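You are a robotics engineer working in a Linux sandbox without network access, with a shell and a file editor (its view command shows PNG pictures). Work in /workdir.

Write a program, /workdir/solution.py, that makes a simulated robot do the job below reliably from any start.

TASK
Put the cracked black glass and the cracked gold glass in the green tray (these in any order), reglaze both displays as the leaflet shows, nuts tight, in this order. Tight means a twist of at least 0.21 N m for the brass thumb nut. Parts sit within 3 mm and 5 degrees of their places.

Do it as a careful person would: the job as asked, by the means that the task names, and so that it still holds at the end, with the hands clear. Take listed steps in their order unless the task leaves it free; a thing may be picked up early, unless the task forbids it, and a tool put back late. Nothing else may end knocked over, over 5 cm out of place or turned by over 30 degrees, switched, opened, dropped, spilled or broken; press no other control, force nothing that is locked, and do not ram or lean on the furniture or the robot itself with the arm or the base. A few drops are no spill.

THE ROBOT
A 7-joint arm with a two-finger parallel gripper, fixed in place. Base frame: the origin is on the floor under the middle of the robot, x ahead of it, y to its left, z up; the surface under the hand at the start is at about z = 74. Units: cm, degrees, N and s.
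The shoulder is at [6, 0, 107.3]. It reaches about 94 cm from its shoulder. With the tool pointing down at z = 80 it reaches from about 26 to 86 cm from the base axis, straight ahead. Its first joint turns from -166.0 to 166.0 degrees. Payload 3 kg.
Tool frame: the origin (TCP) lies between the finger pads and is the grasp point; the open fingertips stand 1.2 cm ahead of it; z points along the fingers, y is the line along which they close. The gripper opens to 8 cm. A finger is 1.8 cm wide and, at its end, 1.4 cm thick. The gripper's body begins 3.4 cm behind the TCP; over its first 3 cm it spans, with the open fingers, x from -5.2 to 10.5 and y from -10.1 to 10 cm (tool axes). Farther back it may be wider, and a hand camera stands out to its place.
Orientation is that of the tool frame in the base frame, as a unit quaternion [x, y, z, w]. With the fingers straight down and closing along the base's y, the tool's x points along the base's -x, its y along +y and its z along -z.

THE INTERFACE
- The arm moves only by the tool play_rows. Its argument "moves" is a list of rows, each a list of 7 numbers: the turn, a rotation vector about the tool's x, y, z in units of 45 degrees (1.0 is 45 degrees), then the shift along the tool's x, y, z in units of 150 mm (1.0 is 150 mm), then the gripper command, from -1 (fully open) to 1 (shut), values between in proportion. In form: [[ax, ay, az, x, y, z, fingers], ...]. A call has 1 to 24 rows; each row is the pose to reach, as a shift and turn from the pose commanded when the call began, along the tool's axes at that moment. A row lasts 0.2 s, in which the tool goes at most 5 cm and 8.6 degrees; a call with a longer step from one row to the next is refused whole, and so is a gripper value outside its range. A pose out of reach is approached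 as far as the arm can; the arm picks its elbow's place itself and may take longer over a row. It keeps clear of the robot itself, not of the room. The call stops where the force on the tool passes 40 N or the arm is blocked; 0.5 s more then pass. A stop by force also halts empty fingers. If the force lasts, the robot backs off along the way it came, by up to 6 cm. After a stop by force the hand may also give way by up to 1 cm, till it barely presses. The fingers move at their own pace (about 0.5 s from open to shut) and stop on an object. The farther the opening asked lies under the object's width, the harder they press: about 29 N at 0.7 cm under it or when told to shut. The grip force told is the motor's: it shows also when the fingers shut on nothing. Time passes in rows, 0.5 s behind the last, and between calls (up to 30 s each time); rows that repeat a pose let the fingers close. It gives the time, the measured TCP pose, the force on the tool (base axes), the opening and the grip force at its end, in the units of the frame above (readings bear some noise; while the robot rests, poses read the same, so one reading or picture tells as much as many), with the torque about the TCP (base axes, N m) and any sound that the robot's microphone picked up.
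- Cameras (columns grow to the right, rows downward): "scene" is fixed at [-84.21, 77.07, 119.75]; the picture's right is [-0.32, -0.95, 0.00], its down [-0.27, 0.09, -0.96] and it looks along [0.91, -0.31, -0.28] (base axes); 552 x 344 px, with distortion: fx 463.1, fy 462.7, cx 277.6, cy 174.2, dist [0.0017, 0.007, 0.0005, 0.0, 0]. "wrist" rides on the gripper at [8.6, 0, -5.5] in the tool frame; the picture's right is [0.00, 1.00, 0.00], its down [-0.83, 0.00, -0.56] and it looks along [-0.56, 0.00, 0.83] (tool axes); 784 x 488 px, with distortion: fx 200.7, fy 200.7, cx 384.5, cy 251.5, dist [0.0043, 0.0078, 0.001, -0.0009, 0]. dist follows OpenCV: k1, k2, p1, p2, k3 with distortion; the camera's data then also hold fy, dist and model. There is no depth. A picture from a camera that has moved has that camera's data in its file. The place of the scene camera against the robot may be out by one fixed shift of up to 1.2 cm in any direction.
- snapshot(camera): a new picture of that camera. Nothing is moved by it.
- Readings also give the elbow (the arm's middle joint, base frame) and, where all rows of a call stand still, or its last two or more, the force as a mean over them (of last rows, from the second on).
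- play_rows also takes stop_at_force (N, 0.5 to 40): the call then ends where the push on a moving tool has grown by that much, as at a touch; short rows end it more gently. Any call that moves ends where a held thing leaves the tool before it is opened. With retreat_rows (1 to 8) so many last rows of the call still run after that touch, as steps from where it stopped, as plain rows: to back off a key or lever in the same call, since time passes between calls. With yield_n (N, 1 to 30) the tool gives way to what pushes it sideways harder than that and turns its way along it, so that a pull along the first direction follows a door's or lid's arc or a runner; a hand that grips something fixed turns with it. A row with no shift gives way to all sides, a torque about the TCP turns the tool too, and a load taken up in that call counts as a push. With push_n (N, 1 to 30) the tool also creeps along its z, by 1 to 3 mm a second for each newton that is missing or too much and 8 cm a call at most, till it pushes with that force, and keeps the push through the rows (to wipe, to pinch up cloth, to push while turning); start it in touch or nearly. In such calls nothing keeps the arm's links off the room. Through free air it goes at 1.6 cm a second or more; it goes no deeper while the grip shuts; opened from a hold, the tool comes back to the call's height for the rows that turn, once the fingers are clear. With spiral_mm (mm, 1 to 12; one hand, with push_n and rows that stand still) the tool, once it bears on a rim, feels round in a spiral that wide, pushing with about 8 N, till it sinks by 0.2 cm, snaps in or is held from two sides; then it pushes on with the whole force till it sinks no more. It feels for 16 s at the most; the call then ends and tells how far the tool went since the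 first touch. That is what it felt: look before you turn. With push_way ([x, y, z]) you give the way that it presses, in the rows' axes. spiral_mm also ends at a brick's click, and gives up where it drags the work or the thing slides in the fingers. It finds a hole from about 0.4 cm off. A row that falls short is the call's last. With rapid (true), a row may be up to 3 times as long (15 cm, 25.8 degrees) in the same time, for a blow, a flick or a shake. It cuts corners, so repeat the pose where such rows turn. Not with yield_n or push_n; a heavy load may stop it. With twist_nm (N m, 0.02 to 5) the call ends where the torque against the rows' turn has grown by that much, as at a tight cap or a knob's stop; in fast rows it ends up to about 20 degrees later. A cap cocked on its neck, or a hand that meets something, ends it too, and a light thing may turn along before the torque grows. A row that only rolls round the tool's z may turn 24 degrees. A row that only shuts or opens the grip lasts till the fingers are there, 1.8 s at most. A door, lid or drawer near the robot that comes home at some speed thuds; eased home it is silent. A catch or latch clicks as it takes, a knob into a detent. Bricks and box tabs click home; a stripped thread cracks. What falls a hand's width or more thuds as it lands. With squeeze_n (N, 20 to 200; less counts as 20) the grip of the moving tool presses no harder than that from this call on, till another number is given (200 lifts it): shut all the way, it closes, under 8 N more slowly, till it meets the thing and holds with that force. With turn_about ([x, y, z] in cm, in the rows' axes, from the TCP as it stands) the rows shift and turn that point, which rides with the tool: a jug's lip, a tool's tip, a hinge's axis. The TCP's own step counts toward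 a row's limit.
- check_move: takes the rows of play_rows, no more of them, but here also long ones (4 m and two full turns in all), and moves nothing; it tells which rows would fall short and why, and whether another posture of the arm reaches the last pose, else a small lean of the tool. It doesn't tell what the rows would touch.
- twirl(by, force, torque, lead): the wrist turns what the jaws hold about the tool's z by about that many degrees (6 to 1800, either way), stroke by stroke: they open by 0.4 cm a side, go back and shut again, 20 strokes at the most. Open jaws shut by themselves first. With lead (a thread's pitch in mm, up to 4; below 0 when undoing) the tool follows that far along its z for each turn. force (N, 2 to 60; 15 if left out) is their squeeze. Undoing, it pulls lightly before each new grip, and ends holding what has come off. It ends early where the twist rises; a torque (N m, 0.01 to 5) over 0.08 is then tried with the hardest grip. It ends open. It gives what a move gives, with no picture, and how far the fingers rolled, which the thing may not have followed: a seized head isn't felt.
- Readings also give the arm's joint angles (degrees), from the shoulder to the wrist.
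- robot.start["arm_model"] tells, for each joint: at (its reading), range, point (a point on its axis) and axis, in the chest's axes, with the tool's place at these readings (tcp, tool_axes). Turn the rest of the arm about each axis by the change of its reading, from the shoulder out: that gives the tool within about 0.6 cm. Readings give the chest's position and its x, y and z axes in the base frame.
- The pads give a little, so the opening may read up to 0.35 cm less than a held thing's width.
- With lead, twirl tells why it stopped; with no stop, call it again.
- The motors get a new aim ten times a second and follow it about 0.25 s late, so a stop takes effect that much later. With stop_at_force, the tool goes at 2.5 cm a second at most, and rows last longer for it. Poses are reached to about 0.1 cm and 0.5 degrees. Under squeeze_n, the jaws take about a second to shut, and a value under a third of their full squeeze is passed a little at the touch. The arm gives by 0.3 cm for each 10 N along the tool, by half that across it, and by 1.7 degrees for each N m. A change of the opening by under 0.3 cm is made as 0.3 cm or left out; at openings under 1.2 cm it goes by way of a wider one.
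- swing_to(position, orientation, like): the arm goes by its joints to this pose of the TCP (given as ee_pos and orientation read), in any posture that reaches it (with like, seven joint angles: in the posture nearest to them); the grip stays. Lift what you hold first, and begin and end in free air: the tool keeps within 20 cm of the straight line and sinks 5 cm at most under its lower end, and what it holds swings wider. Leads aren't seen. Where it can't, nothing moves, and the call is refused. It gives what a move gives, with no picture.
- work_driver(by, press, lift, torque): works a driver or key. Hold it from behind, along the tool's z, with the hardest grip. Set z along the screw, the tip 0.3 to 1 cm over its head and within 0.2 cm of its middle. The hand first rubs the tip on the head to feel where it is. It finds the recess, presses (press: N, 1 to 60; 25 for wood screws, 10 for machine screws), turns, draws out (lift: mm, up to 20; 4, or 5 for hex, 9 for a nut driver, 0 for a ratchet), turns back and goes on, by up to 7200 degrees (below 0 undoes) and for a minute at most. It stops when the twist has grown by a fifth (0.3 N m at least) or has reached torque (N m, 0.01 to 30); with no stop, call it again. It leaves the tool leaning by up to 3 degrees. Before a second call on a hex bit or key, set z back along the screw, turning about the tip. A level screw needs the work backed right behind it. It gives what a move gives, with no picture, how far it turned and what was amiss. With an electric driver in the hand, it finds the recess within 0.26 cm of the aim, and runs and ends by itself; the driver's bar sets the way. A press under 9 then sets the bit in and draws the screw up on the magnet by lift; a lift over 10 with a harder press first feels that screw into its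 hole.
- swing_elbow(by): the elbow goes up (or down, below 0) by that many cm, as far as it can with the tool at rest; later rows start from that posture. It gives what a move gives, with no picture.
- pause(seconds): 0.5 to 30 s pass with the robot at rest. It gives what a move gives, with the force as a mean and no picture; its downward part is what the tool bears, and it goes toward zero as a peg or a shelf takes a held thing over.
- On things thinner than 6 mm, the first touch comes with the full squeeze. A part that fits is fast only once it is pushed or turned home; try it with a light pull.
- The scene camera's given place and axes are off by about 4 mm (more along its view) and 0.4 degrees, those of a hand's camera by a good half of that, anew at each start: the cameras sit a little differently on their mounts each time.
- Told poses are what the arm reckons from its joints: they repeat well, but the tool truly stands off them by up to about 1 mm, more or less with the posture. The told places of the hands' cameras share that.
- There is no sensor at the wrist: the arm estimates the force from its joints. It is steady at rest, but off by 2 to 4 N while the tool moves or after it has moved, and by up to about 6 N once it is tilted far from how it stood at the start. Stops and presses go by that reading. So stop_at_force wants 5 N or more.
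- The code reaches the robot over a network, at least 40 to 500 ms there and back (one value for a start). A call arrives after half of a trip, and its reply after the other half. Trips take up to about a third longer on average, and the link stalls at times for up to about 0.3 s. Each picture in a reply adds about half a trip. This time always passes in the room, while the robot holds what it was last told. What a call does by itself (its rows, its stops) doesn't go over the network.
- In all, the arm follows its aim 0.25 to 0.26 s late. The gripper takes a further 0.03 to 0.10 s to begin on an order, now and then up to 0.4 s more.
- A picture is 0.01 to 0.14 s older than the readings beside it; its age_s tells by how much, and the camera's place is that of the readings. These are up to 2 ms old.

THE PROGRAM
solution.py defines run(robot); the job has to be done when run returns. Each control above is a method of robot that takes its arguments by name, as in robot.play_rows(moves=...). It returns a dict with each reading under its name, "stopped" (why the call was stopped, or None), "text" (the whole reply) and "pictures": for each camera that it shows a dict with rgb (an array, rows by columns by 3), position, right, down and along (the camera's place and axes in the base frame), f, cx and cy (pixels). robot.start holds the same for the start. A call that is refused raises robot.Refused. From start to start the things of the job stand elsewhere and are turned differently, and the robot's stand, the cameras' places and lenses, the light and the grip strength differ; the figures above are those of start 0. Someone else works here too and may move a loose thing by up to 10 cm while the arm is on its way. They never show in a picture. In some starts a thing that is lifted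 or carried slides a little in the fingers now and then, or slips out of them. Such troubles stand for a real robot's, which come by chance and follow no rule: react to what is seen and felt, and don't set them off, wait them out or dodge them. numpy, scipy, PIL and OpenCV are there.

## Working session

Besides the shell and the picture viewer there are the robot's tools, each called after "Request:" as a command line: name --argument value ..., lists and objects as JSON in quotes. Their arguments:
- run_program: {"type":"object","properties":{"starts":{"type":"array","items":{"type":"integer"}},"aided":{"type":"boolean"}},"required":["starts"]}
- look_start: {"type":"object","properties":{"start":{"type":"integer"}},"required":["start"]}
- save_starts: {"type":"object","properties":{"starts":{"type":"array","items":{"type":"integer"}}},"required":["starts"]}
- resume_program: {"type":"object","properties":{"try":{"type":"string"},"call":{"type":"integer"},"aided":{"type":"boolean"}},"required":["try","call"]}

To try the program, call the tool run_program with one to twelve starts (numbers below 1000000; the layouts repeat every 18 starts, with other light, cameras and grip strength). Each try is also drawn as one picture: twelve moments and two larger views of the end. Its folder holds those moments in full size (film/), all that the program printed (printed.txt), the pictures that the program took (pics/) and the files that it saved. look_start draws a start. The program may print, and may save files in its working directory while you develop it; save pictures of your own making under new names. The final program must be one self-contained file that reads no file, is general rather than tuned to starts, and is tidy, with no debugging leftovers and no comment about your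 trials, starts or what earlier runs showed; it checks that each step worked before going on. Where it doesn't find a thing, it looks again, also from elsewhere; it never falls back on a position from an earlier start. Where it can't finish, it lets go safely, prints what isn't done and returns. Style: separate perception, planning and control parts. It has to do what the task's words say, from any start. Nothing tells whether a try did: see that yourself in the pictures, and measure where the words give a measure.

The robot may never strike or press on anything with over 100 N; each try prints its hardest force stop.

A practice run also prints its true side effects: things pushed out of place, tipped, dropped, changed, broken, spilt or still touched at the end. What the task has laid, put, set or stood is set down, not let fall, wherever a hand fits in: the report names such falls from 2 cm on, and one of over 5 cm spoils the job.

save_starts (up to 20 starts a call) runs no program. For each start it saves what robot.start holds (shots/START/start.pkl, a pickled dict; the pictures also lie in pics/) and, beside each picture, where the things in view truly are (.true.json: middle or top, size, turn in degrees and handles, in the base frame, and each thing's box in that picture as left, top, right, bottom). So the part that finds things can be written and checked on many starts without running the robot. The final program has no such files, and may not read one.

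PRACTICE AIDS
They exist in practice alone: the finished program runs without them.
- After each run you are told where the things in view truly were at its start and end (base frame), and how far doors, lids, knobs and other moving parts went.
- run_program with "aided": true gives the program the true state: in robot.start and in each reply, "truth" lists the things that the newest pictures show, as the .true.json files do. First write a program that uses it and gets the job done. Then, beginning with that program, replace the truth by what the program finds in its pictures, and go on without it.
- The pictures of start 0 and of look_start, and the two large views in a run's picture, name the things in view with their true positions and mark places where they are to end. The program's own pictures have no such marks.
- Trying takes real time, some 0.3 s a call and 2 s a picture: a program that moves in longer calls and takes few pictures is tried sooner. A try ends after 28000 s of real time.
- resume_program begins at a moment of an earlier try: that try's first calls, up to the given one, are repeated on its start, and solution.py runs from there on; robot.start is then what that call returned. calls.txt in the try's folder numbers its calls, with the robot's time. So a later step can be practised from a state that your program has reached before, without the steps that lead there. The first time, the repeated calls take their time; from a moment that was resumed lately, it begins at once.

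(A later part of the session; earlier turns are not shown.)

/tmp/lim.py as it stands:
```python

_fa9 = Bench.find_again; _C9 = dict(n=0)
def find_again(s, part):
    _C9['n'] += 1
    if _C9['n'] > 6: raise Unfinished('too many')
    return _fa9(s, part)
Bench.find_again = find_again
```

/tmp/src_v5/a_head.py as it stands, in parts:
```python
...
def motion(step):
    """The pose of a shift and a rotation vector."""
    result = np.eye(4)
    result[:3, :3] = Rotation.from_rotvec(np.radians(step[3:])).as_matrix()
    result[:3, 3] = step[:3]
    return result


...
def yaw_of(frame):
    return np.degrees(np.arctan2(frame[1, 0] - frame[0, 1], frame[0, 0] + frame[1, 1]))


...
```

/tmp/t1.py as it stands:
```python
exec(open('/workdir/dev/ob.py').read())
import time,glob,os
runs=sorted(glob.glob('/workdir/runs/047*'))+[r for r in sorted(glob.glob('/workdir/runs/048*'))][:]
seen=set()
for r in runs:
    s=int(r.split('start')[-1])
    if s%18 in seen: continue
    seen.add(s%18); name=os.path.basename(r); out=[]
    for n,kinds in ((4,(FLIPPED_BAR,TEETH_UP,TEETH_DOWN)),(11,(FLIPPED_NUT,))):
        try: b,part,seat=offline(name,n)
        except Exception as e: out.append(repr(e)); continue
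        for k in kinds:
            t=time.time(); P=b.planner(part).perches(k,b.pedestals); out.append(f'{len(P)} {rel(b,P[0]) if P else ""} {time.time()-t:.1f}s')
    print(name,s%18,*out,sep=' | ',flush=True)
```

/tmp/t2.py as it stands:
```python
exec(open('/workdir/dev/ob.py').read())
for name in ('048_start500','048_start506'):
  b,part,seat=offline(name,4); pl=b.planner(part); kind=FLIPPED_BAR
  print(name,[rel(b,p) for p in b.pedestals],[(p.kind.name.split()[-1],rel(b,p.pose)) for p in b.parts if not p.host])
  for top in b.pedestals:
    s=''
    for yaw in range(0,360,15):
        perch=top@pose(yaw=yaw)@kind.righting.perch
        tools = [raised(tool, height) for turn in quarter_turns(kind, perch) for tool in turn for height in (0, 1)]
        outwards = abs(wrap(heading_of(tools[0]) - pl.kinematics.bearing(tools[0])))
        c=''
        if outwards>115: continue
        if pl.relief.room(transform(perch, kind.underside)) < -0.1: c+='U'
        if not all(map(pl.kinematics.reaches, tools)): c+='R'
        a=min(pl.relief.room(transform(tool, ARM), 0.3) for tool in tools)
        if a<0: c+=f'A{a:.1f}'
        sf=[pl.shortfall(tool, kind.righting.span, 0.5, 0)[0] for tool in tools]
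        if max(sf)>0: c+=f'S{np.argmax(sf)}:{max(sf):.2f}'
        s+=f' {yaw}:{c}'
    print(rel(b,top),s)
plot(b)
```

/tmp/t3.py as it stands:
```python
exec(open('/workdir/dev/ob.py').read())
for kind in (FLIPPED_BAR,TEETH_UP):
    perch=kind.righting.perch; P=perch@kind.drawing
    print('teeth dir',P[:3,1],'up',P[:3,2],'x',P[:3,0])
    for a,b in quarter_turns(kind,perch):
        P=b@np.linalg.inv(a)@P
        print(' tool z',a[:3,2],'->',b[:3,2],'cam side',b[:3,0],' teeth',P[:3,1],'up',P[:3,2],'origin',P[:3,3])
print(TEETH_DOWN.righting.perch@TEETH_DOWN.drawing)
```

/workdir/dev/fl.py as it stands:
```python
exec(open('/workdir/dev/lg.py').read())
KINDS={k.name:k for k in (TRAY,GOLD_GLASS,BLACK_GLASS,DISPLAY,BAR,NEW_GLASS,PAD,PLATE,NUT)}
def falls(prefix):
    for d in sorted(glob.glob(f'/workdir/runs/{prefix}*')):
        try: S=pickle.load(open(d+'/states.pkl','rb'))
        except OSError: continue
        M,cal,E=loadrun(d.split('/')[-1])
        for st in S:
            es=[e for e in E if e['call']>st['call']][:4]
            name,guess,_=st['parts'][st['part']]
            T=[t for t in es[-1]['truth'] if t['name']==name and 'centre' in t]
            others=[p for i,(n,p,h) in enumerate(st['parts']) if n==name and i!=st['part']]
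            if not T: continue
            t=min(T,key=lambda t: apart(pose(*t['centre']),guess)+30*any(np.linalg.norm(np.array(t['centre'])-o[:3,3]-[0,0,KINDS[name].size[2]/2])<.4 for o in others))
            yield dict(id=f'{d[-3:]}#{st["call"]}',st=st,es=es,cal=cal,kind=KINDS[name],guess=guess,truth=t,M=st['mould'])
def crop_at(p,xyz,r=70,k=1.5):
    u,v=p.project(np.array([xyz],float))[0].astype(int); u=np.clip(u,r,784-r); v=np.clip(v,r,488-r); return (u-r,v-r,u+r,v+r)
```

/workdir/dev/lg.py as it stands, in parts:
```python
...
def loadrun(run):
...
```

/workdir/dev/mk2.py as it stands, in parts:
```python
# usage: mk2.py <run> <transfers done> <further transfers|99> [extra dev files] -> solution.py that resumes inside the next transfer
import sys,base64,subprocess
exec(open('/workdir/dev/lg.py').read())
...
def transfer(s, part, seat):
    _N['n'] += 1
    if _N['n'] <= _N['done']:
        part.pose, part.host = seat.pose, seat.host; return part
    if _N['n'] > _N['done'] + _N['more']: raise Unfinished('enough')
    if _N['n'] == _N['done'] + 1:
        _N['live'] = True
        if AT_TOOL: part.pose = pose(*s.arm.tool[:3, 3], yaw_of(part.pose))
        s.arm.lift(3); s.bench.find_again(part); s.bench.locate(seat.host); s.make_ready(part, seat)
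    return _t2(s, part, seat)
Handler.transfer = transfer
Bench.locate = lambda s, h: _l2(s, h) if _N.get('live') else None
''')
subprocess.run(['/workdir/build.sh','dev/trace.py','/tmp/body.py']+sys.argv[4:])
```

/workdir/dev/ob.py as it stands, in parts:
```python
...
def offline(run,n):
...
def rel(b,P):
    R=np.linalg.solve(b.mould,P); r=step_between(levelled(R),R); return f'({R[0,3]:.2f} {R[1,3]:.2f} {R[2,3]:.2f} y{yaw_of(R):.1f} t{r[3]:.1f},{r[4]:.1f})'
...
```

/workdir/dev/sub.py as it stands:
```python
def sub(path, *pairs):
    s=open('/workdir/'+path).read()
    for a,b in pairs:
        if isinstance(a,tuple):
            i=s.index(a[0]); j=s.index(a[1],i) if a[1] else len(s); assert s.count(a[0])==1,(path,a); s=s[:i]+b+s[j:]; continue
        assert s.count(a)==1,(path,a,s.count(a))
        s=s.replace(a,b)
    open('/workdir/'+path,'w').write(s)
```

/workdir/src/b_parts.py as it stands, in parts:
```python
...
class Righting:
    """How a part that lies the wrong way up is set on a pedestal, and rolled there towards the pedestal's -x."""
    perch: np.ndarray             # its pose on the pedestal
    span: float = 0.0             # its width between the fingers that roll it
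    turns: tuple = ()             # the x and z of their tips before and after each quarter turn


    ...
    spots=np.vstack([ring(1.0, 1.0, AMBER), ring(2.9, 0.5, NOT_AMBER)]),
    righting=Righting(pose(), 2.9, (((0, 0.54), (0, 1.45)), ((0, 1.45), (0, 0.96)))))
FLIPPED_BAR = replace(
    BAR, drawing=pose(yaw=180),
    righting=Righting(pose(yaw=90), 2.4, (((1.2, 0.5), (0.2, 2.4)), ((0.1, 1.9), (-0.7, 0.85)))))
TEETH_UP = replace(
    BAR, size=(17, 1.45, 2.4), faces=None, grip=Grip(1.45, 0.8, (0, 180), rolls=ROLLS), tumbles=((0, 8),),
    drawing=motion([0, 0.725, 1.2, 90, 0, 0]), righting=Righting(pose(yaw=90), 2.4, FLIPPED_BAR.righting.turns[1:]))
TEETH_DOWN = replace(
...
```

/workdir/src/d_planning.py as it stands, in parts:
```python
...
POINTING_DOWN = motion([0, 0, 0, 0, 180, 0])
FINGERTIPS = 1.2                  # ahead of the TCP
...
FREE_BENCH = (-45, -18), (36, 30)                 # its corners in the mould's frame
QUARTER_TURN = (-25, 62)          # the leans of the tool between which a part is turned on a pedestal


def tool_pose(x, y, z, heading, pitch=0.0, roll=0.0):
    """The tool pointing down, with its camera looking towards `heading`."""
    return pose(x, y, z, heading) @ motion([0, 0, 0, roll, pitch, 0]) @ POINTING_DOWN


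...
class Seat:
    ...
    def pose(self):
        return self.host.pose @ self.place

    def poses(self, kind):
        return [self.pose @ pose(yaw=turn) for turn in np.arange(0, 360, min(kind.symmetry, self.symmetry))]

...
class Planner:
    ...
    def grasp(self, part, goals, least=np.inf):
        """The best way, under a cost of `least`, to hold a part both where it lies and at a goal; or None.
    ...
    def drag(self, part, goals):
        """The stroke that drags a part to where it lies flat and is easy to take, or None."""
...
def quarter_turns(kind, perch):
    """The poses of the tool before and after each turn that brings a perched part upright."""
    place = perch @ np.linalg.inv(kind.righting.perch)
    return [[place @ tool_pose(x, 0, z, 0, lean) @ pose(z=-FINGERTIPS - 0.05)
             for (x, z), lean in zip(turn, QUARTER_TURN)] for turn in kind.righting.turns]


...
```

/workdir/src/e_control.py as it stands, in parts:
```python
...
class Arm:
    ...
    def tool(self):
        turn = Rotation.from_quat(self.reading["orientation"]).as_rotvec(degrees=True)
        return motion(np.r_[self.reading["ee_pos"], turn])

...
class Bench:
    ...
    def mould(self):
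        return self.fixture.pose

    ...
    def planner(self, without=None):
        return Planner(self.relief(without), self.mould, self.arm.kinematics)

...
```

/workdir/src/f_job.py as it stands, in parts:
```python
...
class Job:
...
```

```bash
cd /workdir && cat > /tmp/e.py <<'E'
exec(open('/workdir/dev/sub.py').read())
sub('src/b_parts.py',("and rolled there towards the pedestal's -x","and rolled there towards its x"),
 ("Righting(pose(yaw=90), 2.4, (((1.2, 0.5), (0.2, 2.4)), ((0.1, 1.9), (-0.7, 0.85))))","Righting(pose(yaw=-90), 2.4, (((-1.2, 0.5), (-0.2, 2.4)), ((-0.1, 1.9), (0.7, 0.85))))"),
 ("Righting(pose(yaw=90), 2.4, FLIPPED_BAR","Righting(pose(yaw=-90), 2.4, FLIPPED_BAR"))
E
python3 /tmp/e.py; python3 /tmp/t3.py; python3 /tmp/t1.py; python3 /tmp/t2.py | grep -v ":U.*:U.*:U"
```

```text
teeth dir [-1. -0.  0.] up [0. 0. 1.] x [-0.  1.  0.]
 tool z [ 0.42  0.   -0.91] -> [-0.88  0.   -0.47] cam side [-0.47  0.    0.88]  teeth [-0.05 -0.    1.  ] up [1.   0.   0.05] origin [-0.64  0.    1.18]
 tool z [ 0.42  0.   -0.91] -> [-0.88  0.   -0.47] cam side [-0.47  0.    0.88]  teeth [ 0.99 -0.    0.1 ] up [ 0.1   0.   -0.99] origin [-0.05  0.    1.35]
teeth dir [0. 0. 1.] up [-1. -0.  0.] x [ 0. -1.  0.]
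 tool z [ 0.42  0.   -0.91] -> [-0.88  0.   -0.47] cam side [-0.47  0.    0.88]  teeth [1.   0.   0.05] up [-0.05 -0.    1.  ] origin [ 0.04  0.   -0.01]
[[ 0.   -0.62 -0.79 -0.46]
 [ 1.    0.    0.   -0.  ]
 [ 0.   -0.79  0.62  0.95]
 [ 0.    0.    0.    1.  ]]
047_start400 | 4 | 0  0.1s | 0  0.0s | 3 (-19.73 -5.57 0.95 y-16.0 t38.0,0.0) 0.1s | 1 (-42.01 -10.73 0.50 y-132.0 t0.0,-0.0) 0.1s
047_start401 | 5 | 1 (-18.86 -12.95 0.50 y-21.1 t0.0,0.0) 0.1s | 1 (-18.86 -12.95 0.50 y-21.1 t0.0,0.0) 0.0s | 3 (-17.82 -11.52 0.95 y-36.1 t38.0,0.0) 0.1s | 2 (20.21 -6.42 0.50 y74.6 t0.0,0.0) 0.1s
047_start402 | 6 | 0  0.1s | 0  0.0s | 3 (-15.98 -9.92 0.95 y-19.6 t38.0,-0.0) 0.1s | 3 (22.26 -10.22 0.50 y86.2 t0.0,0.0) 0.1s
047_start403 | 7 | 0  0.1s | 0  0.0s | 3 (-18.90 -2.48 0.95 y-13.6 t38.0,0.0) 0.1s | 3 (26.70 -11.06 0.50 y98.4 t0.0,0.0) 0.2s
047_start404 | 8 | 1 (-28.37 -10.21 0.50 y5.6 t0.0,0.0) 0.1s | 1 (-28.37 -10.21 0.50 y5.6 t0.0,0.0) 0.0s | 3 (-18.48 -7.70 0.95 y-24.3 t38.0,-0.0) 0.1s | 3 (27.83 -7.40 0.50 y85.7 t0.0,0.0) 0.1s
047_start405 | 9 | 0  0.1s | 0  0.0s | 3 (-18.78 -9.17 0.95 y-1.2 t38.0,-0.0) 0.1s | 3 (29.95 -8.94 0.50 y92.5 t0.0,0.0) 0.2s
047_start406 | 10 | 2 (-21.92 -14.13 0.50 y-47.6 t0.0,-0.0) 0.1s | 2 (-21.92 -14.13 0.50 y-47.6 t0.0,-0.0) 0.1s | 3 (-23.23 -15.33 0.95 y132.4 t38.0,-0.0) 0.1s | 3 (-21.92 -14.13 0.50 y87.4 t0.0,0.0) 0.2s
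047_start407 | 11 | 0  0.1s | 0  0.0s | 3 (-15.46 -0.89 0.95 y-40.6 t38.0,0.0) 0.1s | 3 (-39.54 -12.87 0.50 y-153.6 t0.0,-0.0) 0.1s
047_start408 | 12 | 0  0.1s | 0  0.0s | 3 (-21.79 -4.34 0.95 y-1.0 t38.0,0.0) 0.1s | AttributeError("'_A' object has no attribute 'opening'")
047_start409 | 13 | 0  0.1s | 0  0.0s | 3 (-18.48 -4.47 0.95 y-11.5 t38.0,-0.0) 0.0s | 3 (23.74 -4.97 0.50 y108.6 t0.0,0.0) 0.2s
047_start410 | 14 | 0  0.1s | 0  0.0s | 3 (-17.52 -4.01 0.95 y-13.0 t38.0,0.0) 0.1s | 3 (24.13 -4.62 0.50 y110.0 t0.0,0.0) 0.1s
047_start411 | 15 | 0  0.1s | 0  0.0s | 3 (-20.26 -9.90 0.95 y-31.8 t38.0,0.0) 0.1s | 1 (27.05 -12.21 0.50 y90.3 t0.0,0.0) 0.1s
048_start502 | 16 | 0  0.1s | 0  0.0s | 3 (-17.98 -10.05 0.95 y-19.9 t38.0,-0.0) 0.1s | 3 (29.02 -10.60 0.50 y104.1 t0.0,0.0) 0.1s
048_start503 | 17 | 0  0.1s | 0  0.0s | 3 (-20.27 -5.65 0.95 y-12.1 t38.0,-0.0) 0.1s | 3 (27.55 -9.99 0.50 y90.0 t0.0,0.0) 0.1s
048_start504 | 0 | 0  0.1s | 0  0.0s | 3 (-18.92 -9.78 0.95 y-14.3 t38.0,0.0) 0.1s | 3 (26.44 -9.34 0.50 y82.5 t0.0,0.0) 0.2s
048_start505 | 1 | 0  0.1s | 0  0.0s | 3 (-22.40 -6.80 0.95 y15.2 t38.0,0.0) 0.1s | 3 (27.81 -6.92 0.50 y88.7 t0.0,0.0) 0.1s
048_start506 | 2 | 0  0.1s | 0  0.0s | 3 (-19.43 -9.82 0.95 y-19.5 t38.0,-0.0) 0.0s | 3 (27.22 -13.94 0.50 y82.4 t0.0,0.0) 0.1s
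048_start507 | 3 | 3 (-20.98 -13.50 0.50 y-25.4 t0.0,0.0) 0.1s | 3 (-20.98 -13.50 0.50 y-25.4 t0.0,0.0) 0.1s | 3 (-20.66 -11.76 0.95 y-10.4 t38.0,0.0) 0.1s | 3 (30.43 -6.73 0.50 y94.8 t0.0,0.0) 0.2s
048_start500 ['(24.07 -4.66 0.50 y20.0 t0.0,0.0)', '(32.72 -1.52 0.50 y20.1 t0.0,0.0)', '(-39.39 8.60 0.50 y175.0 t0.0,-0.0)', '(-40.46 -6.62 0.50 y26.7 t0.0,0.0)', '(-18.05 -5.80 0.50 y-177.5 t0.0,-0.0)', '(-27.08 -9.41 0.50 y2.6 t0.0,0.0)'] [('tray', '(-24.17 8.27 -2.00 y0.1 t0.0,0.0)'), ('glass', '(24.07 -4.66 0.50 y20.0 t0.0,0.0)'), ('glass', '(32.72 -1.52 0.50 y20.1 t0.0,0.0)'), ('pad', '(-39.39 8.60 0.50 y175.0 t0.0,-0.0)'), ('pad', '(-40.46 -6.62 0.50 y26.7 t0.0,0.0)'), ('bar', '(-5.51 17.15 -2.00 y-138.9 t0.0,-0.0)'), ('bar', '(-4.27 -15.89 -2.00 y-4.8 t0.0,0.0)'), ('nut', '(32.94 -14.84 -2.00 y24.1 t0.0,0.0)'), ('nut', '(12.33 -19.33 -2.00 y23.7 t0.0,0.0)'), ('plate', '(25.56 13.94 -2.00 y1.7 t0.0,0.0)')]
(-18.05 -5.80 0.50 y-177.5 t0.0,-0.0)  0:A-0.9S6:2.06 15:A-0.9S0:2.17 30:A-0.9S0:2.77 195:A-3.3S6:1.56 210:A-3.3S6:1.56 225:A-3.3S6:2.06 240:A-1.6S6:2.06 255:A-2.3S6:3.53 270:A-0.9S6:3.53 285:S6:2.06 300:A-0.9S6:2.06 315:A-0.9S6:2.06 330:A-0.9S6:2.06 345:A-0.9S6:2.06
(-27.08 -9.41 0.50 y2.6 t0.0,0.0)  30:A-0.9S6:2.06 45:A-0.9S6:2.06 60:A-0.1S6:0.38 75:A-0.1S6:0.38 90:UA-0.1S6:0.38 105:A-0.1S6:0.78 120:A-0.4S6:0.78 135:A-0.4S6:0.78 150:A-0.5S6:0.78 165:A-1.3S6:2.46 180:A-1.3 195:A-1.3S0:0.22 210:S6:2.46
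048_start506 ['(27.22 -13.94 0.50 y-7.6 t0.0,0.0)', '(18.09 -12.71 0.50 y-7.6 t0.0,0.0)', '(-38.57 -11.09 0.50 y2.7 t0.0,0.0)', '(-40.12 8.48 0.50 y7.6 t0.0,0.0)', '(-20.02 -11.49 0.50 y10.5 t0.0,0.0)', '(-29.09 -13.15 0.50 y10.6 t0.0,0.0)'] [('tray', '(-23.57 11.71 -2.00 y69.0 t0.0,0.0)'), ('glass', '(27.22 -13.94 0.50 y-7.6 t0.0,0.0)'), ('glass', '(18.09 -12.71 0.50 y-7.6 t0.0,0.0)'), ('pad', '(-38.57 -11.09 0.50 y2.7 t0.0,0.0)'), ('pad', '(-40.12 8.48 0.50 y7.6 t0.0,0.0)'), ('bar', '(-5.92 -15.57 -2.00 y-150.8 t0.0,-0.0)'), ('bar', '(-0.52 16.97 -2.00 y144.1 t0.0,-0.0)'), ('nut', '(22.17 -0.57 -2.00 y24.3 t0.0,0.0)'), ('nut', '(30.34 0.82 -2.00 y5.9 t0.0,0.0)'), ('plate', '(29.40 13.66 -2.00 y15.1 t0.0,0.0)')]
(-20.02 -11.49 0.50 y10.5 t0.0,0.0)  15:RS0:0.22 30:A-0.4 45:A-0.3 60:A-0.0 75:A-0.0 90:A-0.0 105:A-0.0S6:0.38 120:A-0.0S6:0.38 135:A-0.9S6:2.06 150:A-0.9S6:2.06 165:A-0.9S6:2.06 180:A-0.9S6:2.06 195:A-0.9S6:2.06 210:A-0.9S6:2.06
```

```bash
cd /workdir && cat > /tmp/e.py <<'E'
exec(open('/workdir/dev/sub.py').read())
sub('src/b_parts.py',("# the x and z of their tips before and after each quarter turn","# the x and z of their tips and their lean, before and after each quarter turn"),
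 ("(((0, 0.54), (0, 1.45)), ((0, 1.45), (0, 0.96)))","(((0, 0.54, -25), (0, 1.45, 62)), ((0, 1.45, -25), (0, 0.96, 62)))"),
 ("(((-1.2, 0.5), (-0.2, 2.4)), ((-0.1, 1.9), (0.7, 0.85)))","(((-1.2, 0.5, -22), (-1.0, 2.45, 50)), ((-0.1, 1.9, -22), (0.3, 1.5, 45)))"))
sub('src/d_planning.py',("QUARTER_TURN = (-25, 62)          # the leans of the tool between which a part is turned on a pedestal\n",""),
 ("""    return [[place @ tool_pose(x, 0, z, 0, lean) @ pose(z=-FINGERTIPS - 0.05)
             for (x, z), lean in zip(turn, QUARTER_TURN)] for turn in kind.righting.turns]""",
 """    return [[place @ tool_pose(x, 0, z, 0, lean) @ pose(z=-FINGERTIPS - 0.05) for x, z, lean in turn]
            for turn in kind.righting.turns]"""))
E
python3 /tmp/e.py; python3 /tmp/t1.py
```

```text
047_start400 | 4 | 3 (-20.22 -7.27 0.50 y-46.0 t0.0,-0.0) 0.1s | 3 (-20.22 -7.27 0.50 y-46.0 t0.0,-0.0) 0.1s | 3 (-19.73 -5.57 0.95 y-16.0 t38.0,0.0) 0.1s | 1 (-42.01 -10.73 0.50 y-132.0 t0.0,-0.0) 0.1s
047_start401 | 5 | 3 (-18.86 -12.95 0.50 y-51.1 t0.0,-0.0) 0.2s | 3 (-18.86 -12.95 0.50 y-51.1 t0.0,-0.0) 0.1s | 3 (-17.82 -11.52 0.95 y-36.1 t38.0,0.0) 0.1s | 2 (20.21 -6.42 0.50 y74.6 t0.0,0.0) 0.1s
047_start402 | 6 | 3 (-16.57 -11.59 0.50 y-34.6 t0.0,0.0) 0.2s | 3 (-16.57 -11.59 0.50 y-34.6 t0.0,0.0) 0.1s | 3 (-15.98 -9.92 0.95 y-19.6 t38.0,-0.0) 0.1s | 3 (22.26 -10.22 0.50 y86.2 t0.0,0.0) 0.1s
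047_start403 | 7 | 3 (-19.32 -4.20 0.50 y-43.6 t0.0,0.0) 0.1s | 3 (-19.32 -4.20 0.50 y-43.6 t0.0,0.0) 0.1s | 3 (-18.90 -2.48 0.95 y-13.6 t38.0,0.0) 0.1s | 3 (26.70 -11.06 0.50 y98.4 t0.0,0.0) 0.1s
047_start404 | 8 | 3 (-19.21 -9.31 0.50 y-39.3 t0.0,0.0) 0.1s | 3 (-19.21 -9.31 0.50 y-39.3 t0.0,0.0) 0.1s | 3 (-18.48 -7.70 0.95 y-24.3 t38.0,-0.0) 0.1s | 3 (27.83 -7.40 0.50 y85.7 t0.0,0.0) 0.1s
047_start405 | 9 | 3 (-18.82 -10.94 0.50 y-31.2 t0.0,0.0) 0.2s | 3 (-18.82 -10.94 0.50 y-31.2 t0.0,0.0) 0.1s | 3 (-18.78 -9.17 0.95 y-1.2 t38.0,-0.0) 0.1s | 3 (29.95 -8.94 0.50 y92.5 t0.0,0.0) 0.1s
047_start406 | 10 | 3 (-21.92 -14.13 0.50 y-32.6 t0.0,0.0) 0.2s | 3 (-21.92 -14.13 0.50 y-32.6 t0.0,0.0) 0.1s | 3 (-23.23 -15.33 0.95 y132.4 t38.0,-0.0) 0.1s | 3 (-21.92 -14.13 0.50 y87.4 t0.0,0.0) 0.1s
047_start407 | 11 | 3 (-26.04 0.34 0.50 y109.3 t0.0,0.0) 0.1s | 3 (-16.61 -2.23 0.50 y94.4 t0.0,0.0) 0.1s | 3 (-15.46 -0.89 0.95 y-40.6 t38.0,0.0) 0.1s | 3 (-39.54 -12.87 0.50 y-153.6 t0.0,-0.0) 0.1s
047_start408 | 12 | 3 (-21.82 -6.11 0.50 y-46.0 t0.0,-0.0) 0.1s | 3 (-21.82 -6.11 0.50 y-46.0 t0.0,-0.0) 0.1s | 3 (-21.79 -4.34 0.95 y-1.0 t38.0,0.0) 0.1s | AttributeError("'_A' object has no attribute 'opening'")
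047_start409 | 13 | 3 (-18.84 -6.20 0.50 y-41.5 t0.0,0.0) 0.1s | 3 (-18.84 -6.20 0.50 y-41.5 t0.0,0.0) 0.1s | 3 (-18.48 -4.47 0.95 y-11.5 t38.0,-0.0) 0.1s | 3 (23.74 -4.97 0.50 y108.6 t0.0,0.0) 0.2s
047_start410 | 14 | 3 (-17.92 -5.73 0.50 y-43.0 t0.0,0.0) 0.2s | 3 (-17.92 -5.73 0.50 y-43.0 t0.0,0.0) 0.1s | 3 (-17.52 -4.01 0.95 y-13.0 t38.0,0.0) 0.1s | 3 (24.13 -4.62 0.50 y110.0 t0.0,0.0) 0.1s
047_start411 | 15 | 3 (-21.19 -11.40 0.50 y-46.8 t0.0,-0.0) 0.2s | 3 (-21.19 -11.40 0.50 y-46.8 t0.0,-0.0) 0.1s | 3 (-20.26 -9.90 0.95 y-31.8 t38.0,0.0) 0.1s | 1 (27.05 -12.21 0.50 y90.3 t0.0,0.0) 0.1s
048_start502 | 16 | 3 (-18.58 -11.71 0.50 y-34.9 t0.0,0.0) 0.1s | 3 (-18.58 -11.71 0.50 y-34.9 t0.0,0.0) 0.1s | 3 (-17.98 -10.05 0.95 y-19.9 t38.0,-0.0) 0.1s | 3 (29.02 -10.60 0.50 y104.1 t0.0,0.0) 0.1s
048_start503 | 17 | 3 (-20.64 -7.38 0.50 y-42.1 t0.0,0.0) 0.1s | 3 (-20.64 -7.38 0.50 y-42.1 t0.0,0.0) 0.1s | 3 (-20.27 -5.65 0.95 y-12.1 t38.0,-0.0) 0.1s | 3 (27.55 -9.99 0.50 y90.0 t0.0,0.0) 0.1s
048_start504 | 0 | 3 (-19.35 -11.50 0.50 y-44.3 t0.0,0.0) 0.1s | 3 (-19.35 -11.50 0.50 y-44.3 t0.0,0.0) 0.1s | 3 (-18.92 -9.78 0.95 y-14.3 t38.0,0.0) 0.1s | 3 (26.44 -9.34 0.50 y82.5 t0.0,0.0) 0.1s
048_start505 | 1 | 3 (-21.94 -8.51 0.50 y-29.8 t0.0,0.0) 0.1s | 3 (-21.94 -8.51 0.50 y-29.8 t0.0,0.0) 0.1s | 3 (-22.40 -6.80 0.95 y15.2 t38.0,0.0) 0.1s | 3 (27.81 -6.92 0.50 y88.7 t0.0,0.0) 0.1s
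048_start506 | 2 | 3 (-20.02 -11.49 0.50 y-34.5 t0.0,0.0) 0.1s | 3 (-20.02 -11.49 0.50 y-34.5 t0.0,0.0) 0.1s | 3 (-19.43 -9.82 0.95 y-19.5 t38.0,-0.0) 0.1s | 3 (27.22 -13.94 0.50 y82.4 t0.0,0.0) 0.1s
048_start507 | 3 | 3 (-20.98 -13.50 0.50 y-25.4 t0.0,0.0) 0.2s | 3 (-20.98 -13.50 0.50 y-25.4 t0.0,0.0) 0.1s | 3 (-20.66 -11.76 0.95 y-10.4 t38.0,0.0) 0.1s | 3 (30.43 -6.73 0.50 y94.8 t0.0,0.0) 0.1s
```

```bash
cd /workdir && for c in 500:205 500:255 506:212 508:270 503:265 504:365 507:364 510:182 511:148; do s=${c%:*}; n=${c#*:}; echo "== $c"; grep -A4 "LET FALL #$n " runs/048_start$s/trace.txt | cut -c1-170; done; grep -n "bar" runs/048_start501/trace.txt | cut -c1-170
```

```text
== 500:205
  LET FALL #205 at (-2.50 -12.02 2.87 y-3.0 t-0.3,0.1)
  put_back holding=False
  LOOK_FOR black guide bar #205
   found (-3.72 -14.26 -2.09 y158.7 t0.6,-0.5) m0.97 up=True TRUTH (-3.72 -14.27 -1.36 y159.0 ) tilt 180
  locate bonding mould
== 500:255
  LET FALL #255 at (-0.03 6.31 3.19 y-179.8 t-0.1,0.0)
  put_back holding=False
  LOOK_FOR black guide bar #255
   found (-0.49 13.49 -2.08 y-9.8 t-1.3,0.3) m0.81 up=True TRUTH (-0.48 13.45 -1.36 y-10.0) tilt 180
  locate bonding mould
== 506:212
  LET FALL #212 at (-0.01 6.39 3.15 y179.7 t-0.4,0.2)
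  put_back holding=False
  LOOK_FOR black guide bar #212
   found (0.43 14.18 -2.04 y-6.7 t-0.0,-0.0) m0.89 up=True TRUTH (0.39 14.12 -1.34 y-7.1) tilt 180
  locate bonding mould
== 508:270
  LET FALL #270 at (-2.57 12.83 2.78 y28.2 t0.0,-0.2)
  put_back holding=False
  LOOK_FOR black guide bar #270
   found (-2.34 14.10 -0.86 y-0.8 t90.2,-0.3) m0.78 up=True TRUTH (-2.33 13.30 -0.81 y178.9 ) tilt 90
  locate bonding mould
== 503:265
  LET FALL #265 at (12.30 -5.73 5.03 y-0.0 t0.0,-0.0)
  put_back holding=False
  LOOK_FOR new white glass #265
   found (13.64 -8.02 -0.87 y-2.5 t0.6,21.3) m0.79 up=True TRUTH (13.69 -7.93 -0.72 y178.0) tilt 161
  locate bonding mould
== 504:365
  LET FALL #365 at (18.82 -7.12 5.05 y-5.4 t-0.0,-0.0)
  put_back holding=False
  LOOK_FOR new white glass #365
   found (22.00 -8.71 -0.99 y-7.6 t1.1,-20.2) m0.77 up=True TRUTH (21.82 -8.73 -0.83 y-7.9) tilt 17
  locate bonding mould
== 507:364
  LET FALL #364 at (1.24 -1.00 4.96 y0.4 t0.3,-0.0)
  put_back holding=False
  LOOK_FOR new white glass #364
  FAILED the new white glass was not found
  put_back holding=False
== 510:182
  LET FALL #182 at (-18.48 -7.16 4.97 y-3.4 t-0.1,0.1)
  put_back holding=False
  LOOK_FOR bare display #182
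  FAILED the bare display was not found
  put_back holding=False
== 511:148
  LET FALL #148 at (-6.71 -0.79 5.11 y0.1 t0.0,-0.0)
  put_back holding=False
  LOOK_FOR bare display #148
   found (-14.20 -2.06 -1.96 y-0.5 t-1.1,0.4) m0.64 up=True TRUTH (-14.26 -1.91 -1.90 y0.0) tilt 0
  locate bonding mould
5:stock tray glass glass pad pad glass display bar bar nut nut plate glass display leaflets (-6.50 22.53 -2.00 y7.9 t-0.0,-0.0) (-85.00 25.80 -2.00 y-0.4 t-0.0,0.0)
35:bare display at (-21.21 -11.34 0.50 y-1.8 t0.0,0.0) t=204.2 #120
41:  LOOK_FOR bare display #132
53:bare display at (-30.42 -11.05 0.50 y-1.9 t0.0,0.0) t=281.8 #170
61:black guide bar at (0.05 -15.36 -2.00 y-14.6 t0.0,-0.0) t=318.3 #195
67:  LOOK_FOR black guide bar #208
75:  LOOK_FOR black guide bar #225
87:black guide bar at (4.91 13.71 -2.00 y-177.4 t0.0,-0.0) t=461.3 #264
94:  LOOK_FOR black guide bar #277
103:  LOOK_FOR black guide bar #297
```

```bash
cd /workdir && python3 - <<'E'
exec(open('/workdir/dev/sub.py').read())
sub('dev/mk2.py',("import sys,base64,subprocess","import sys,base64,subprocess,os"),
("part.pose = pose(*s.arm.tool[:3, 3], yaw_of(part.pose))","part.pose = pose(*s.arm.tool[:3, 3], yaw_of(s.bench.mould) + {os.environ.get('YAW', 0)}); part.handled = True"),
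("Handler.transfer = transfer\n","Handler.transfer = transfer\nif {os.environ.get('OLD', 0)}: Job.sides = lambda s, k: (1, -1)\n"))
E
YAW=-3 OLD=1 python3 dev/mk2.py 048_start500 4 1 /tmp/lim.py
```

```text
1866 solution.py
['tray', 'glass', 'glass', 'pad', 'pad', 'glass', 'display', 'bar', 'bar', 'nut', 'nut', 'plate', 'glass', 'display'] 6 2
```

Request:
resume_program --try "048_start500" --call 205 --aided true

```text
start 500: the program ran to its end; ended at 612 s after 98 calls; force stops 0; side effects: none; picture: runs/049_start500/film.png
truly, at the start (base frame, cm): cracked black glass middle [18.1, 50.8, 76.8], turned -43.0 degrees; scrap top [31.6, 60.0, 74.4], turned -45.0 degrees; cracked gold glass middle [24.8, 44.6, 76.8], turned -43.0 degrees; bare display middle [17.0, 49.6, 76.6], turned -43.0 degrees; new white glass middle [56.5, 16.8, 76.6], turned -25.0 degrees; orange press pad middle [9.5, 61.0, 76.7], turned -18.0 degrees; black guide bar middle [51.0, 53.1, 74.7], turned -4.0 degrees; bare display middle [23.7, 43.4, 76.6], turned -43.0 degrees; new white glass middle [64.8, 12.9, 76.6], turned -25.0 degrees; orange press pad middle [21.0, 71.0, 76.7], turned -50.0 degrees; black guide bar middle [28.5, 28.9, 74.7], turned 130.0 degrees; clear press plate middle [71.1, 29.1, 75.7], turned -44.0 degrees; brass thumb nut middle [55.5, 3.4, 74.7], turned 28.0 degrees; brass thumb nut middle [37.8, 14.8, 74.7], turned -63.0 degrees; bonding mould middle [42.7, 37.2, 76.8], turned -45.0 degrees; new glass rest middle [60.7, 14.9, 75.2], turned -25.0 degrees
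truly, at the end (base frame, cm): cracked black glass middle [30.5, 61.1, 74.7], turned -45.0 degrees; scrap top [31.6, 60.0, 74.4], turned -45.0 degrees; cracked gold glass middle [32.6, 59.0, 74.5], turned -45.0 degrees; bare display middle [39.7, 40.1, 76.7], turned -45.0 degrees; new white glass middle [56.5, 16.8, 76.6], turned -25.0 degrees; orange press pad middle [9.5, 61.0, 76.7], turned -18.0 degrees; black guide bar middle [51.0, 53.1, 74.7], turned -4.0 degrees; bare display middle [45.6, 34.2, 76.7], turned -45.0 degrees; new white glass middle [64.8, 12.9, 76.6], turned -25.0 degrees; orange press pad middle [21.0, 71.0, 76.7], turned -50.0 degrees; black guide bar middle [38.2, 32.6, 76.7], turned 135.0 degrees; clear press plate middle [71.1, 29.1, 75.7], turned -44.0 degrees; brass thumb nut middle [55.5, 3.4, 74.7], turned 28.0 degrees; brass thumb nut middle [37.8, 14.8, 74.7], turned -63.0 degrees; bonding mould middle [42.7, 37.2, 76.8], turned -45.0 degrees; display rest middle [20.4, 46.5, 75.2], turned -43.0 degrees
Stopped: enough. Not done: set the guide bars on their dowels; lay the new glasses; lay the press pads; set the press plate over the studs; put the nuts on the studs; tighten the nuts.
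```

```bash
cd /workdir && cut -c1-190 runs/049_start500/trace.txt; python3 - <<'E'
exec(open('/workdir/dev/lg.py').read())
M,cal,E=loadrun('049_start500')
print([(t['name'],t.get('tilt'),t.get('yaw')) for t in E[-1]['truth'] if 'bar' in t['name']])
E
```

```text
start
  LOOK_FOR black guide bar #1
   found (-3.70 -14.28 -2.03 y158.6 t0.0,-0.0) m0.97 BAR TRUTH (-3.72 -14.27 -1.36 y159.0 ) tilt 180
   taken as FLIPPED_BAR (-3.70 -14.28 -2.00 y-21.4 t-0.0,0.0)
  locate bonding mould
  #15 locate       (-0.04 0.01 -0.02 y0.1 t-0.0,0.1) m0.93 moved 0.04/0.1 err[-0.   -0.01]
   same
  #18 refresh_x    (-3.72 -14.25 -2.05 y-21.2 t0.0,-0.0) m0.90 moved 0.06/0.2 err[0.01 0.01]
  grasp h180 [-0.   -0.    0.25] lean 0 open 3.8
  #24 refresh_x    (-3.73 -14.26 -2.08 y-21.3 t0.0,-0.0) m0.77 moved 0.08/0.0 err[0.   0.02]
  TURN_OVER #26 FLIPPED_BAR (-18.05 -5.80 0.50 y-42.5 t0.0,0.0)
  #27 measure_hold (-3.79 -14.24 -1.14 y-21.3 t1.7,0.0) m0.76 moved 0.07/1.7 err[-0.03  0.07] hold[-0.04 -0.05  1.44]
  #32 refresh_x    (-18.02 -5.87 0.45 y-42.4 t0.0,-0.0) m0.89 moved 0.07/0.2 err[0.03 0.05]
  put_back holding=False
  LOOK_FOR black guide bar #53
   found (-17.96 -5.82 0.47 y-40.8 t-0.2,0.1) m0.75 BAR TRUTH (-17.94 -5.86 1.14 y139.0 ) tilt 0
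   taken as BAR (-17.96 -5.82 0.50 y-40.8 t-0.0,0.0)
black guide bar at (-17.96 -5.82 0.50 y-40.8 t-0.0,0.0) t=543.2 #63
  #65 refresh      (-17.96 -5.78 0.44 y-40.9 t-0.0,-0.0) m0.83 moved 0.08/0.0 err[0.04 0.07]
  grasp h180 [ 0.   -0.    0.25] lean 0 open 3.8
  #68 refresh      (-17.96 -5.78 0.41 y-40.9 t-0.0,-0.0) m0.75 moved 0.09/0.0 err[0.04 0.07]
  #72 measure_hold (0.02 -6.36 3.20 y0.0 t-0.3,-0.2) m0.81 moved 0.05/0.3 err[0.04 0.04] hold[ 0.01 -0.05  1.45]
  #75 measure_hold (-0.02 -6.44 1.41 y-0.2 t0.5,0.1) m0.75 moved 0.02/0.4 err[-0.04  0.12] hold[-0.   -0.05  1.46]
  #80 measure_hold (-0.03 -6.34 0.12 y0.1 t-0.9,1.5) m0.60 moved 0.20/1.8 err[0.02 0.09] hold[ 0.   -0.07  1.26]
  #83 measure_hold (0.02 -6.41 1.24 y0.4 t0.7,-1.3) m0.68 moved 0.20/1.6 err[0.01 0.01] hold[ 0.   -0.05  1.46]
  #87 measure_hold (0.07 -6.34 1.43 y0.2 t0.4,0.0) m0.73 moved 0.01/0.4 err[-0.01  0.13] hold[-0.   -0.06  1.46]
  #92 measure_hold (-0.01 -6.38 0.69 y0.1 t-0.2,0.1) m0.63 moved 0.01/0.3 err[0.   0.05] hold[-0.   -0.05  1.46]
  #95 check        (-0.01 -6.40 -0.11 y-0.0 t0.0,0.0) m0.71 moved 0.11/0.2 err[-0.01  0.04]
  put_back holding=False
real 248s cpu 42s pictures 27
[('bare display', 0, -45.0), ('black guide bar', 0, -4.0), ('bare display', 0, -45.0), ('black guide bar', 0, 135.0)]
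```

```bash
cd /workdir && YAW=28 OLD=1 python3 dev/mk2.py 048_start508 5 1 /tmp/lim.py
```

```text
1866 solution.py
['tray', 'glass', 'glass', 'pad', 'pad', 'glass', 'display', 'bar', 'bar', 'nut', 'nut', 'plate', 'glass', 'display'] 6 2
```

Request:
resume_program --try "048_start508" --call 270 --aided true

```text
start 508: the program ran to its end; ended at 628 s after 83 calls; force stops 0; side effects: none; picture: runs/050_start508/film.png
truly, at the start (base frame, cm): cracked black glass middle [19.1, 62.4, 76.8], turned -46.0 degrees; scrap top [35.1, 70.7, 74.4], turned -45.0 degrees; cracked gold glass middle [25.5, 55.8, 76.8], turned -46.0 degrees; bare display middle [18.0, 61.3, 76.6], turned -46.0 degrees; new white glass middle [53.4, 29.3, 76.6], turned -32.0 degrees; orange press pad middle [8.9, 69.9, 76.7], turned -42.0 degrees; black guide bar middle [53.9, 59.6, 74.7], turned 142.0 degrees; bare display middle [24.4, 54.7, 76.6], turned -46.0 degrees; new white glass middle [61.2, 24.5, 76.6], turned -32.0 degrees; orange press pad middle [21.7, 78.9, 76.7], turned -67.0 degrees; black guide bar middle [32.4, 40.3, 74.7], turned 144.0 degrees; clear press plate middle [75.7, 35.2, 75.7], turned -52.0 degrees; brass thumb nut middle [48.4, 18.9, 74.7], turned 107.0 degrees; brass thumb nut middle [62.4, 7.8, 74.7], turned 105.0 degrees; display rest middle [21.2, 58.0, 75.2], turned -46.0 degrees; press pad rest middle [8.9, 69.9, 75.2], turned -42.0 degrees
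truly, at the end (base frame, cm): cracked black glass middle [34.0, 71.7, 74.7], turned 135.0 degrees; scrap top [35.1, 70.7, 74.4], turned -45.0 degrees; cracked gold glass middle [35.7, 70.2, 74.5], turned -45.0 degrees; bare display middle [43.3, 50.8, 76.7], turned -45.0 degrees; new white glass middle [53.4, 29.3, 76.6], turned -32.0 degrees; orange press pad middle [8.9, 69.9, 76.7], turned -42.0 degrees; black guide bar middle [50.8, 52.4, 76.7], turned -45.0 degrees; bare display middle [49.2, 44.9, 76.7], turned -45.0 degrees; new white glass middle [61.2, 24.5, 76.6], turned -32.0 degrees; orange press pad middle [21.7, 78.9, 76.7], turned -67.0 degrees; black guide bar middle [41.8, 43.3, 76.7], turned 135.0 degrees; clear press plate middle [75.7, 35.2, 75.7], turned -52.0 degrees; brass thumb nut middle [48.4, 18.9, 74.7], turned 107.0 degrees; brass thumb nut middle [62.4, 7.8, 74.7], turned 105.0 degrees; bonding mould middle [46.2, 47.8, 76.8], turned -45.0 degrees; leaflet middle [58.7, 79.2, 87.3], turned -35.0 degrees
Stopped: enough. Not done: lay the new glasses; lay the press pads; set the press plate over the studs; put the nuts on the studs; tighten the nuts.
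```

```bash
cd /workdir && cut -c1-190 runs/050_start508/trace.txt; YAW=180 OLD=1 python3 dev/mk2.py 048_start506 5 1 /tmp/lim.py
```

```text
start
  LOOK_FOR black guide bar #1
   found (-2.38 13.41 -2.08 y-1.0 t0.3,-0.2) m0.78 TEETH_UP TRUTH (-2.33 13.30 -0.81 y178.9 ) tilt 90
   taken as TEETH_UP (-2.38 13.41 -2.00 y-1.0 t0.0,-0.0)
  locate bonding mould
  #15 locate       (-0.04 0.00 -0.03 y0.0 t0.1,0.1) m0.95 moved 0.05/0.1 err[0.03 0.07]
   same
  #18 refresh_x    (-2.37 13.37 -1.99 y-0.9 t-0.0,0.0) m0.46 moved 0.04/0.1 err[0.03 0.08]
  grasp h180 [-0.  -0.   0.8] lean 0 open 2.8
  #24 refresh_x    (-2.38 13.36 -1.98 y-0.9 t-0.0,0.0) m0.43 moved 0.02/0.0 err[0.01 0.08]
  TURN_OVER #26 TEETH_UP (-20.33 -7.26 0.50 y-46.0 t0.0,-0.0)
  #27 measure_hold (-2.43 13.30 -0.57 y-0.8 t-2.6,1.7) m0.72 moved 0.46/3.1 err[-0.07 -0.03] hold[-0.02  0.1   1.52]
  #30 STOP lower<_lower<set_down: in row 17: the force on the tool changed by as much as was ask F=[-0.4, -0.3, 0.8] w=1.45
  #33 refresh_x    (-20.21 -7.24 0.76 y-45.7 t-0.2,-0.3) m0.79 moved 0.29/0.6 err[-0.06 -0.02]
  put_back holding=False
  LOOK_FOR black guide bar #45
   found (-20.38 -7.35 0.47 y-45.9 t0.4,-0.1) m0.83 BAR TRUTH (-20.39 -7.40 1.19 y133.9) tilt 0
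   taken as BAR (-20.38 -7.35 0.50 y-45.9 t0.0,-0.0)
black guide bar at (-20.38 -7.35 0.50 y-45.9 t0.0,-0.0) t=574.0 #55
  #57 refresh      (-20.42 -7.36 0.47 y-45.9 t-0.0,-0.0) m0.93 moved 0.05/0.1 err[0.   0.05]
  grasp h180 [-0.   -0.    0.25] lean 0 open 3.8
  #63 refresh      (-20.42 -7.35 0.47 y-45.8 t-0.0,0.0) m0.74 moved 0.03/0.0 err[0.01 0.05]
  #69 measure_hold (-0.07 6.34 3.22 y-179.8 t-0.5,-0.4) m0.75 moved 0.05/0.5 err[-0.01  0.08] hold[ 0.07 -0.01  1.39]
  #72 measure_hold (0.00 6.38 1.47 y179.7 t-0.3,-0.1) m0.74 moved 0.02/0.2 err[-0.03  0.05] hold[ 0.06 -0.01  1.4 ]
  #77 measure_hold (0.01 6.42 0.68 y-179.8 t0.3,0.3) m0.69 moved 0.01/0.2 err[-0.   -0.03] hold[ 0.06 -0.01  1.41]
  #80 check        (0.04 6.41 0.14 y-179.9 t0.2,0.2) m0.67 moved 0.15/0.2 err[ 0.01 -0.06]
  put_back holding=False
real 199s cpu 42s pictures 24
1866 solution.py
['tray', 'glass', 'glass', 'pad', 'pad', 'glass', 'display', 'bar', 'bar', 'nut', 'nut', 'plate', 'glass', 'display'] 6 2
```

Request:
resume_program --try "048_start506" --call 212 --aided true

```text
start 506: the program ran to its end; ended at 535 s after 93 calls; force stops 0; side effects: none; picture: runs/051_start506/film.png
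truly, at the start (base frame, cm): cracked black glass middle [6.7, 49.7, 76.8], turned -34.0 degrees; scrap top [27.3, 62.1, 74.4], turned -156.0 degrees; cracked gold glass middle [14.2, 44.5, 76.8], turned -34.0 degrees; bare display middle [5.8, 48.4, 76.6], turned -34.0 degrees; new white glass middle [39.5, 15.4, 76.6], turned -53.0 degrees; orange press pad middle [0.5, 56.5, 76.7], turned -42.0 degrees; black guide bar middle [47.3, 49.5, 74.7], turned -81.0 degrees; bare display middle [13.3, 43.2, 76.6], turned -34.0 degrees; new white glass middle [45.0, 8.1, 76.6], turned -53.0 degrees; orange press pad middle [13.2, 71.5, 76.7], turned -37.0 degrees; black guide bar middle [20.4, 30.3, 74.7], turned -16.0 degrees; clear press plate middle [66.1, 25.9, 75.7], turned 150.0 degrees; brass thumb nut middle [57.7, 16.3, 74.7], turned -131.0 degrees; brass thumb nut middle [50.9, 21.1, 74.7], turned 175.0 degrees; display rest middle [9.5, 45.8, 75.2], turned -34.0 degrees; press pad rest middle [0.5, 56.5, 75.2], turned -42.0 degrees
truly, at the end (base frame, cm): cracked black glass middle [25.9, 61.5, 74.7], turned 24.0 degrees; scrap top [27.4, 62.2, 74.4], turned -156.0 degrees; cracked gold glass middle [28.7, 62.7, 74.5], turned 24.0 degrees; bare display middle [32.7, 40.1, 76.7], turned -45.0 degrees; new white glass middle [39.5, 15.4, 76.6], turned -53.0 degrees; orange press pad middle [0.5, 56.5, 76.7], turned -42.0 degrees; black guide bar middle [40.2, 41.7, 76.7], turned -45.0 degrees; bare display middle [38.6, 34.2, 76.7], turned -46.0 degrees; new white glass middle [45.0, 8.1, 76.6], turned -53.0 degrees; orange press pad middle [13.2, 71.5, 76.7], turned -37.0 degrees; black guide bar middle [31.1, 32.6, 76.7], turned 135.0 degrees; clear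 press plate middle [66.1, 25.9, 75.7], turned 150.0 degrees; brass thumb nut middle [57.7, 16.3, 74.7], turned -131.0 degrees; brass thumb nut middle [50.9, 21.1, 74.7], turned 175.0 degrees; bonding mould middle [35.6, 37.2, 76.8], turned -45.0 degrees; leaflet middle [61.4, 60.7, 87.3], turned -44.0 degrees
Stopped: enough. Not done: lay the new glasses; lay the press pads; set the press plate over the studs; put the nuts on the studs; tighten the nuts.
```

```bash
cd /workdir && cut -c1-190 runs/051_start506/trace.txt
```

```text
start
  LOOK_FOR black guide bar #1
   found (0.40 14.16 -2.05 y-6.7 t-0.0,-0.0) m0.90 BAR TRUTH (0.39 14.12 -1.34 y-7.1) tilt 180
   taken as FLIPPED_BAR (0.40 14.16 -2.00 y173.3 t0.0,0.0)
  locate bonding mould
  #15 locate       (-0.05 0.00 -0.05 y0.1 t0.1,0.0) m0.94 moved 0.07/0.1 err[0.02 0.02]
   same
  #18 refresh_x    (0.42 14.18 -2.01 y173.4 t-0.0,-0.0) m0.81 moved 0.02/0.1 err[0.06 0.03]
  grasp h180 [ 0.   -0.    0.25] lean 0 open 3.8
  #24 refresh_x    (0.40 14.17 -2.03 y173.4 t0.0,-0.0) m0.75 moved 0.03/0.1 err[0.04 0.03]
  TURN_OVER #26 FLIPPED_BAR (-20.02 -11.49 0.50 y-34.5 t0.0,0.0)
  #27 measure_hold (0.40 14.16 -1.07 y173.4 t0.5,-0.2) m0.85 moved 0.03/0.4 err[0.03 0.02] hold[-0.04  0.03  1.47]
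  #34 refresh_x    (-20.05 -11.55 0.46 y-35.0 t0.0,-0.0) m0.95 moved 0.07/0.7 err[ 0.   -0.03]
  put_back holding=False
  LOOK_FOR black guide bar #55
   found (-20.04 -11.63 0.46 y-36.1 t0.1,0.1) m0.92 BAR TRUTH (-20.07 -11.67 1.16 y143.9 ) tilt 0
   taken as BAR (-20.04 -11.63 0.50 y-36.1 t0.0,0.0)
black guide bar at (-20.04 -11.63 0.50 y-36.1 t0.0,0.0) t=481.6 #65
  #67 refresh      (-20.04 -11.65 0.47 y-36.2 t-0.0,-0.0) m0.90 moved 0.04/0.1 err[ 0.04 -0.01]
  grasp h180 [0.   0.   0.25] lean 0 open 3.8
  #73 refresh      (-20.05 -11.64 0.46 y-36.2 t-0.0,-0.0) m0.88 moved 0.04/0.0 err[0.03 0.01]
  #79 measure_hold (0.01 6.39 3.23 y179.9 t-0.0,-0.5) m0.77 moved 0.05/0.3 err[-0.04  0.  ] hold[ 0.01 -0.    1.39]
  #82 measure_hold (0.04 6.46 1.43 y179.9 t-0.0,0.3) m0.71 moved 0.03/0.3 err[0.04 0.03] hold[ 0.01 -0.    1.42]
  #87 measure_hold (0.03 6.44 -0.01 y179.9 t-0.2,-0.3) m0.66 moved 0.01/0.4 err[0.02 0.02] hold[0.01 0.   1.41]
  #90 check        (0.05 6.45 0.02 y179.9 t-0.4,-0.2) m0.74 moved 0.03/0.3 err[0.04 0.01]
  put_back holding=False
real 213s cpu 40s pictures 24
```

```bash
cd /workdir && ls runs | tail -5 && cp -r src /tmp/src_v6a && cat > /tmp/t4.py <<'E'
exec(open('/workdir/dev/ob.py').read())
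import time
def at(b,x,y,z,yaw,rx=0,ry=0): return b.mould@pose(x,y,z,yaw)@motion([0,0,0,rx,ry,0])
ims=[]
for run,n,P in (('048_start503',6,(13.64,-8.02,-0.87,-2.5,0.6,21.3)),('048_start504',7,(22,-8.71,-.99,-7.6,1.1,-20.2)),('048_start511',3,(-14.2,-2.06,-2.0,-.5))):
    Job.sides=lambda s,k:(1,-1)
    b,part,seat=offline(run,n); part.pose=at(b,*P); pl=b.planner(part); goals=seat.poses(part.kind)
    t=time.time(); g=pl.grasp(part,goals); print(run,part.kind.name,'grasp',g and (round(g.cost,1),rel(b,part.pose@g.tool@POINTING_DOWN)),f'{time.time()-t:.1f}s')
    t=time.time(); s=pl.drag(part,goals); print('  drag',s and (rel(b,s.tool@POINTING_DOWN),s.shift@b.mould[:2,:2]),f'{time.time()-t:.1f}s')
E
python3 /tmp/t4.py
```

```text
048_start510
048_start511
049_start500
050_start508
051_start506
048_start503 new white glass grasp None 0.2s
  drag ('(13.71 -8.03 0.52 y165.0 t-0.0,-0.0)', array([-0.47, -8.99])) 0.2s
048_start504 new white glass grasp None 0.2s
  drag ('(21.93 -8.70 0.40 y0.1 t-0.0,-0.0)', array([0.86, 5.95])) 1.5s
048_start511 bare display grasp None 0.2s
  drag None 2.7s
```

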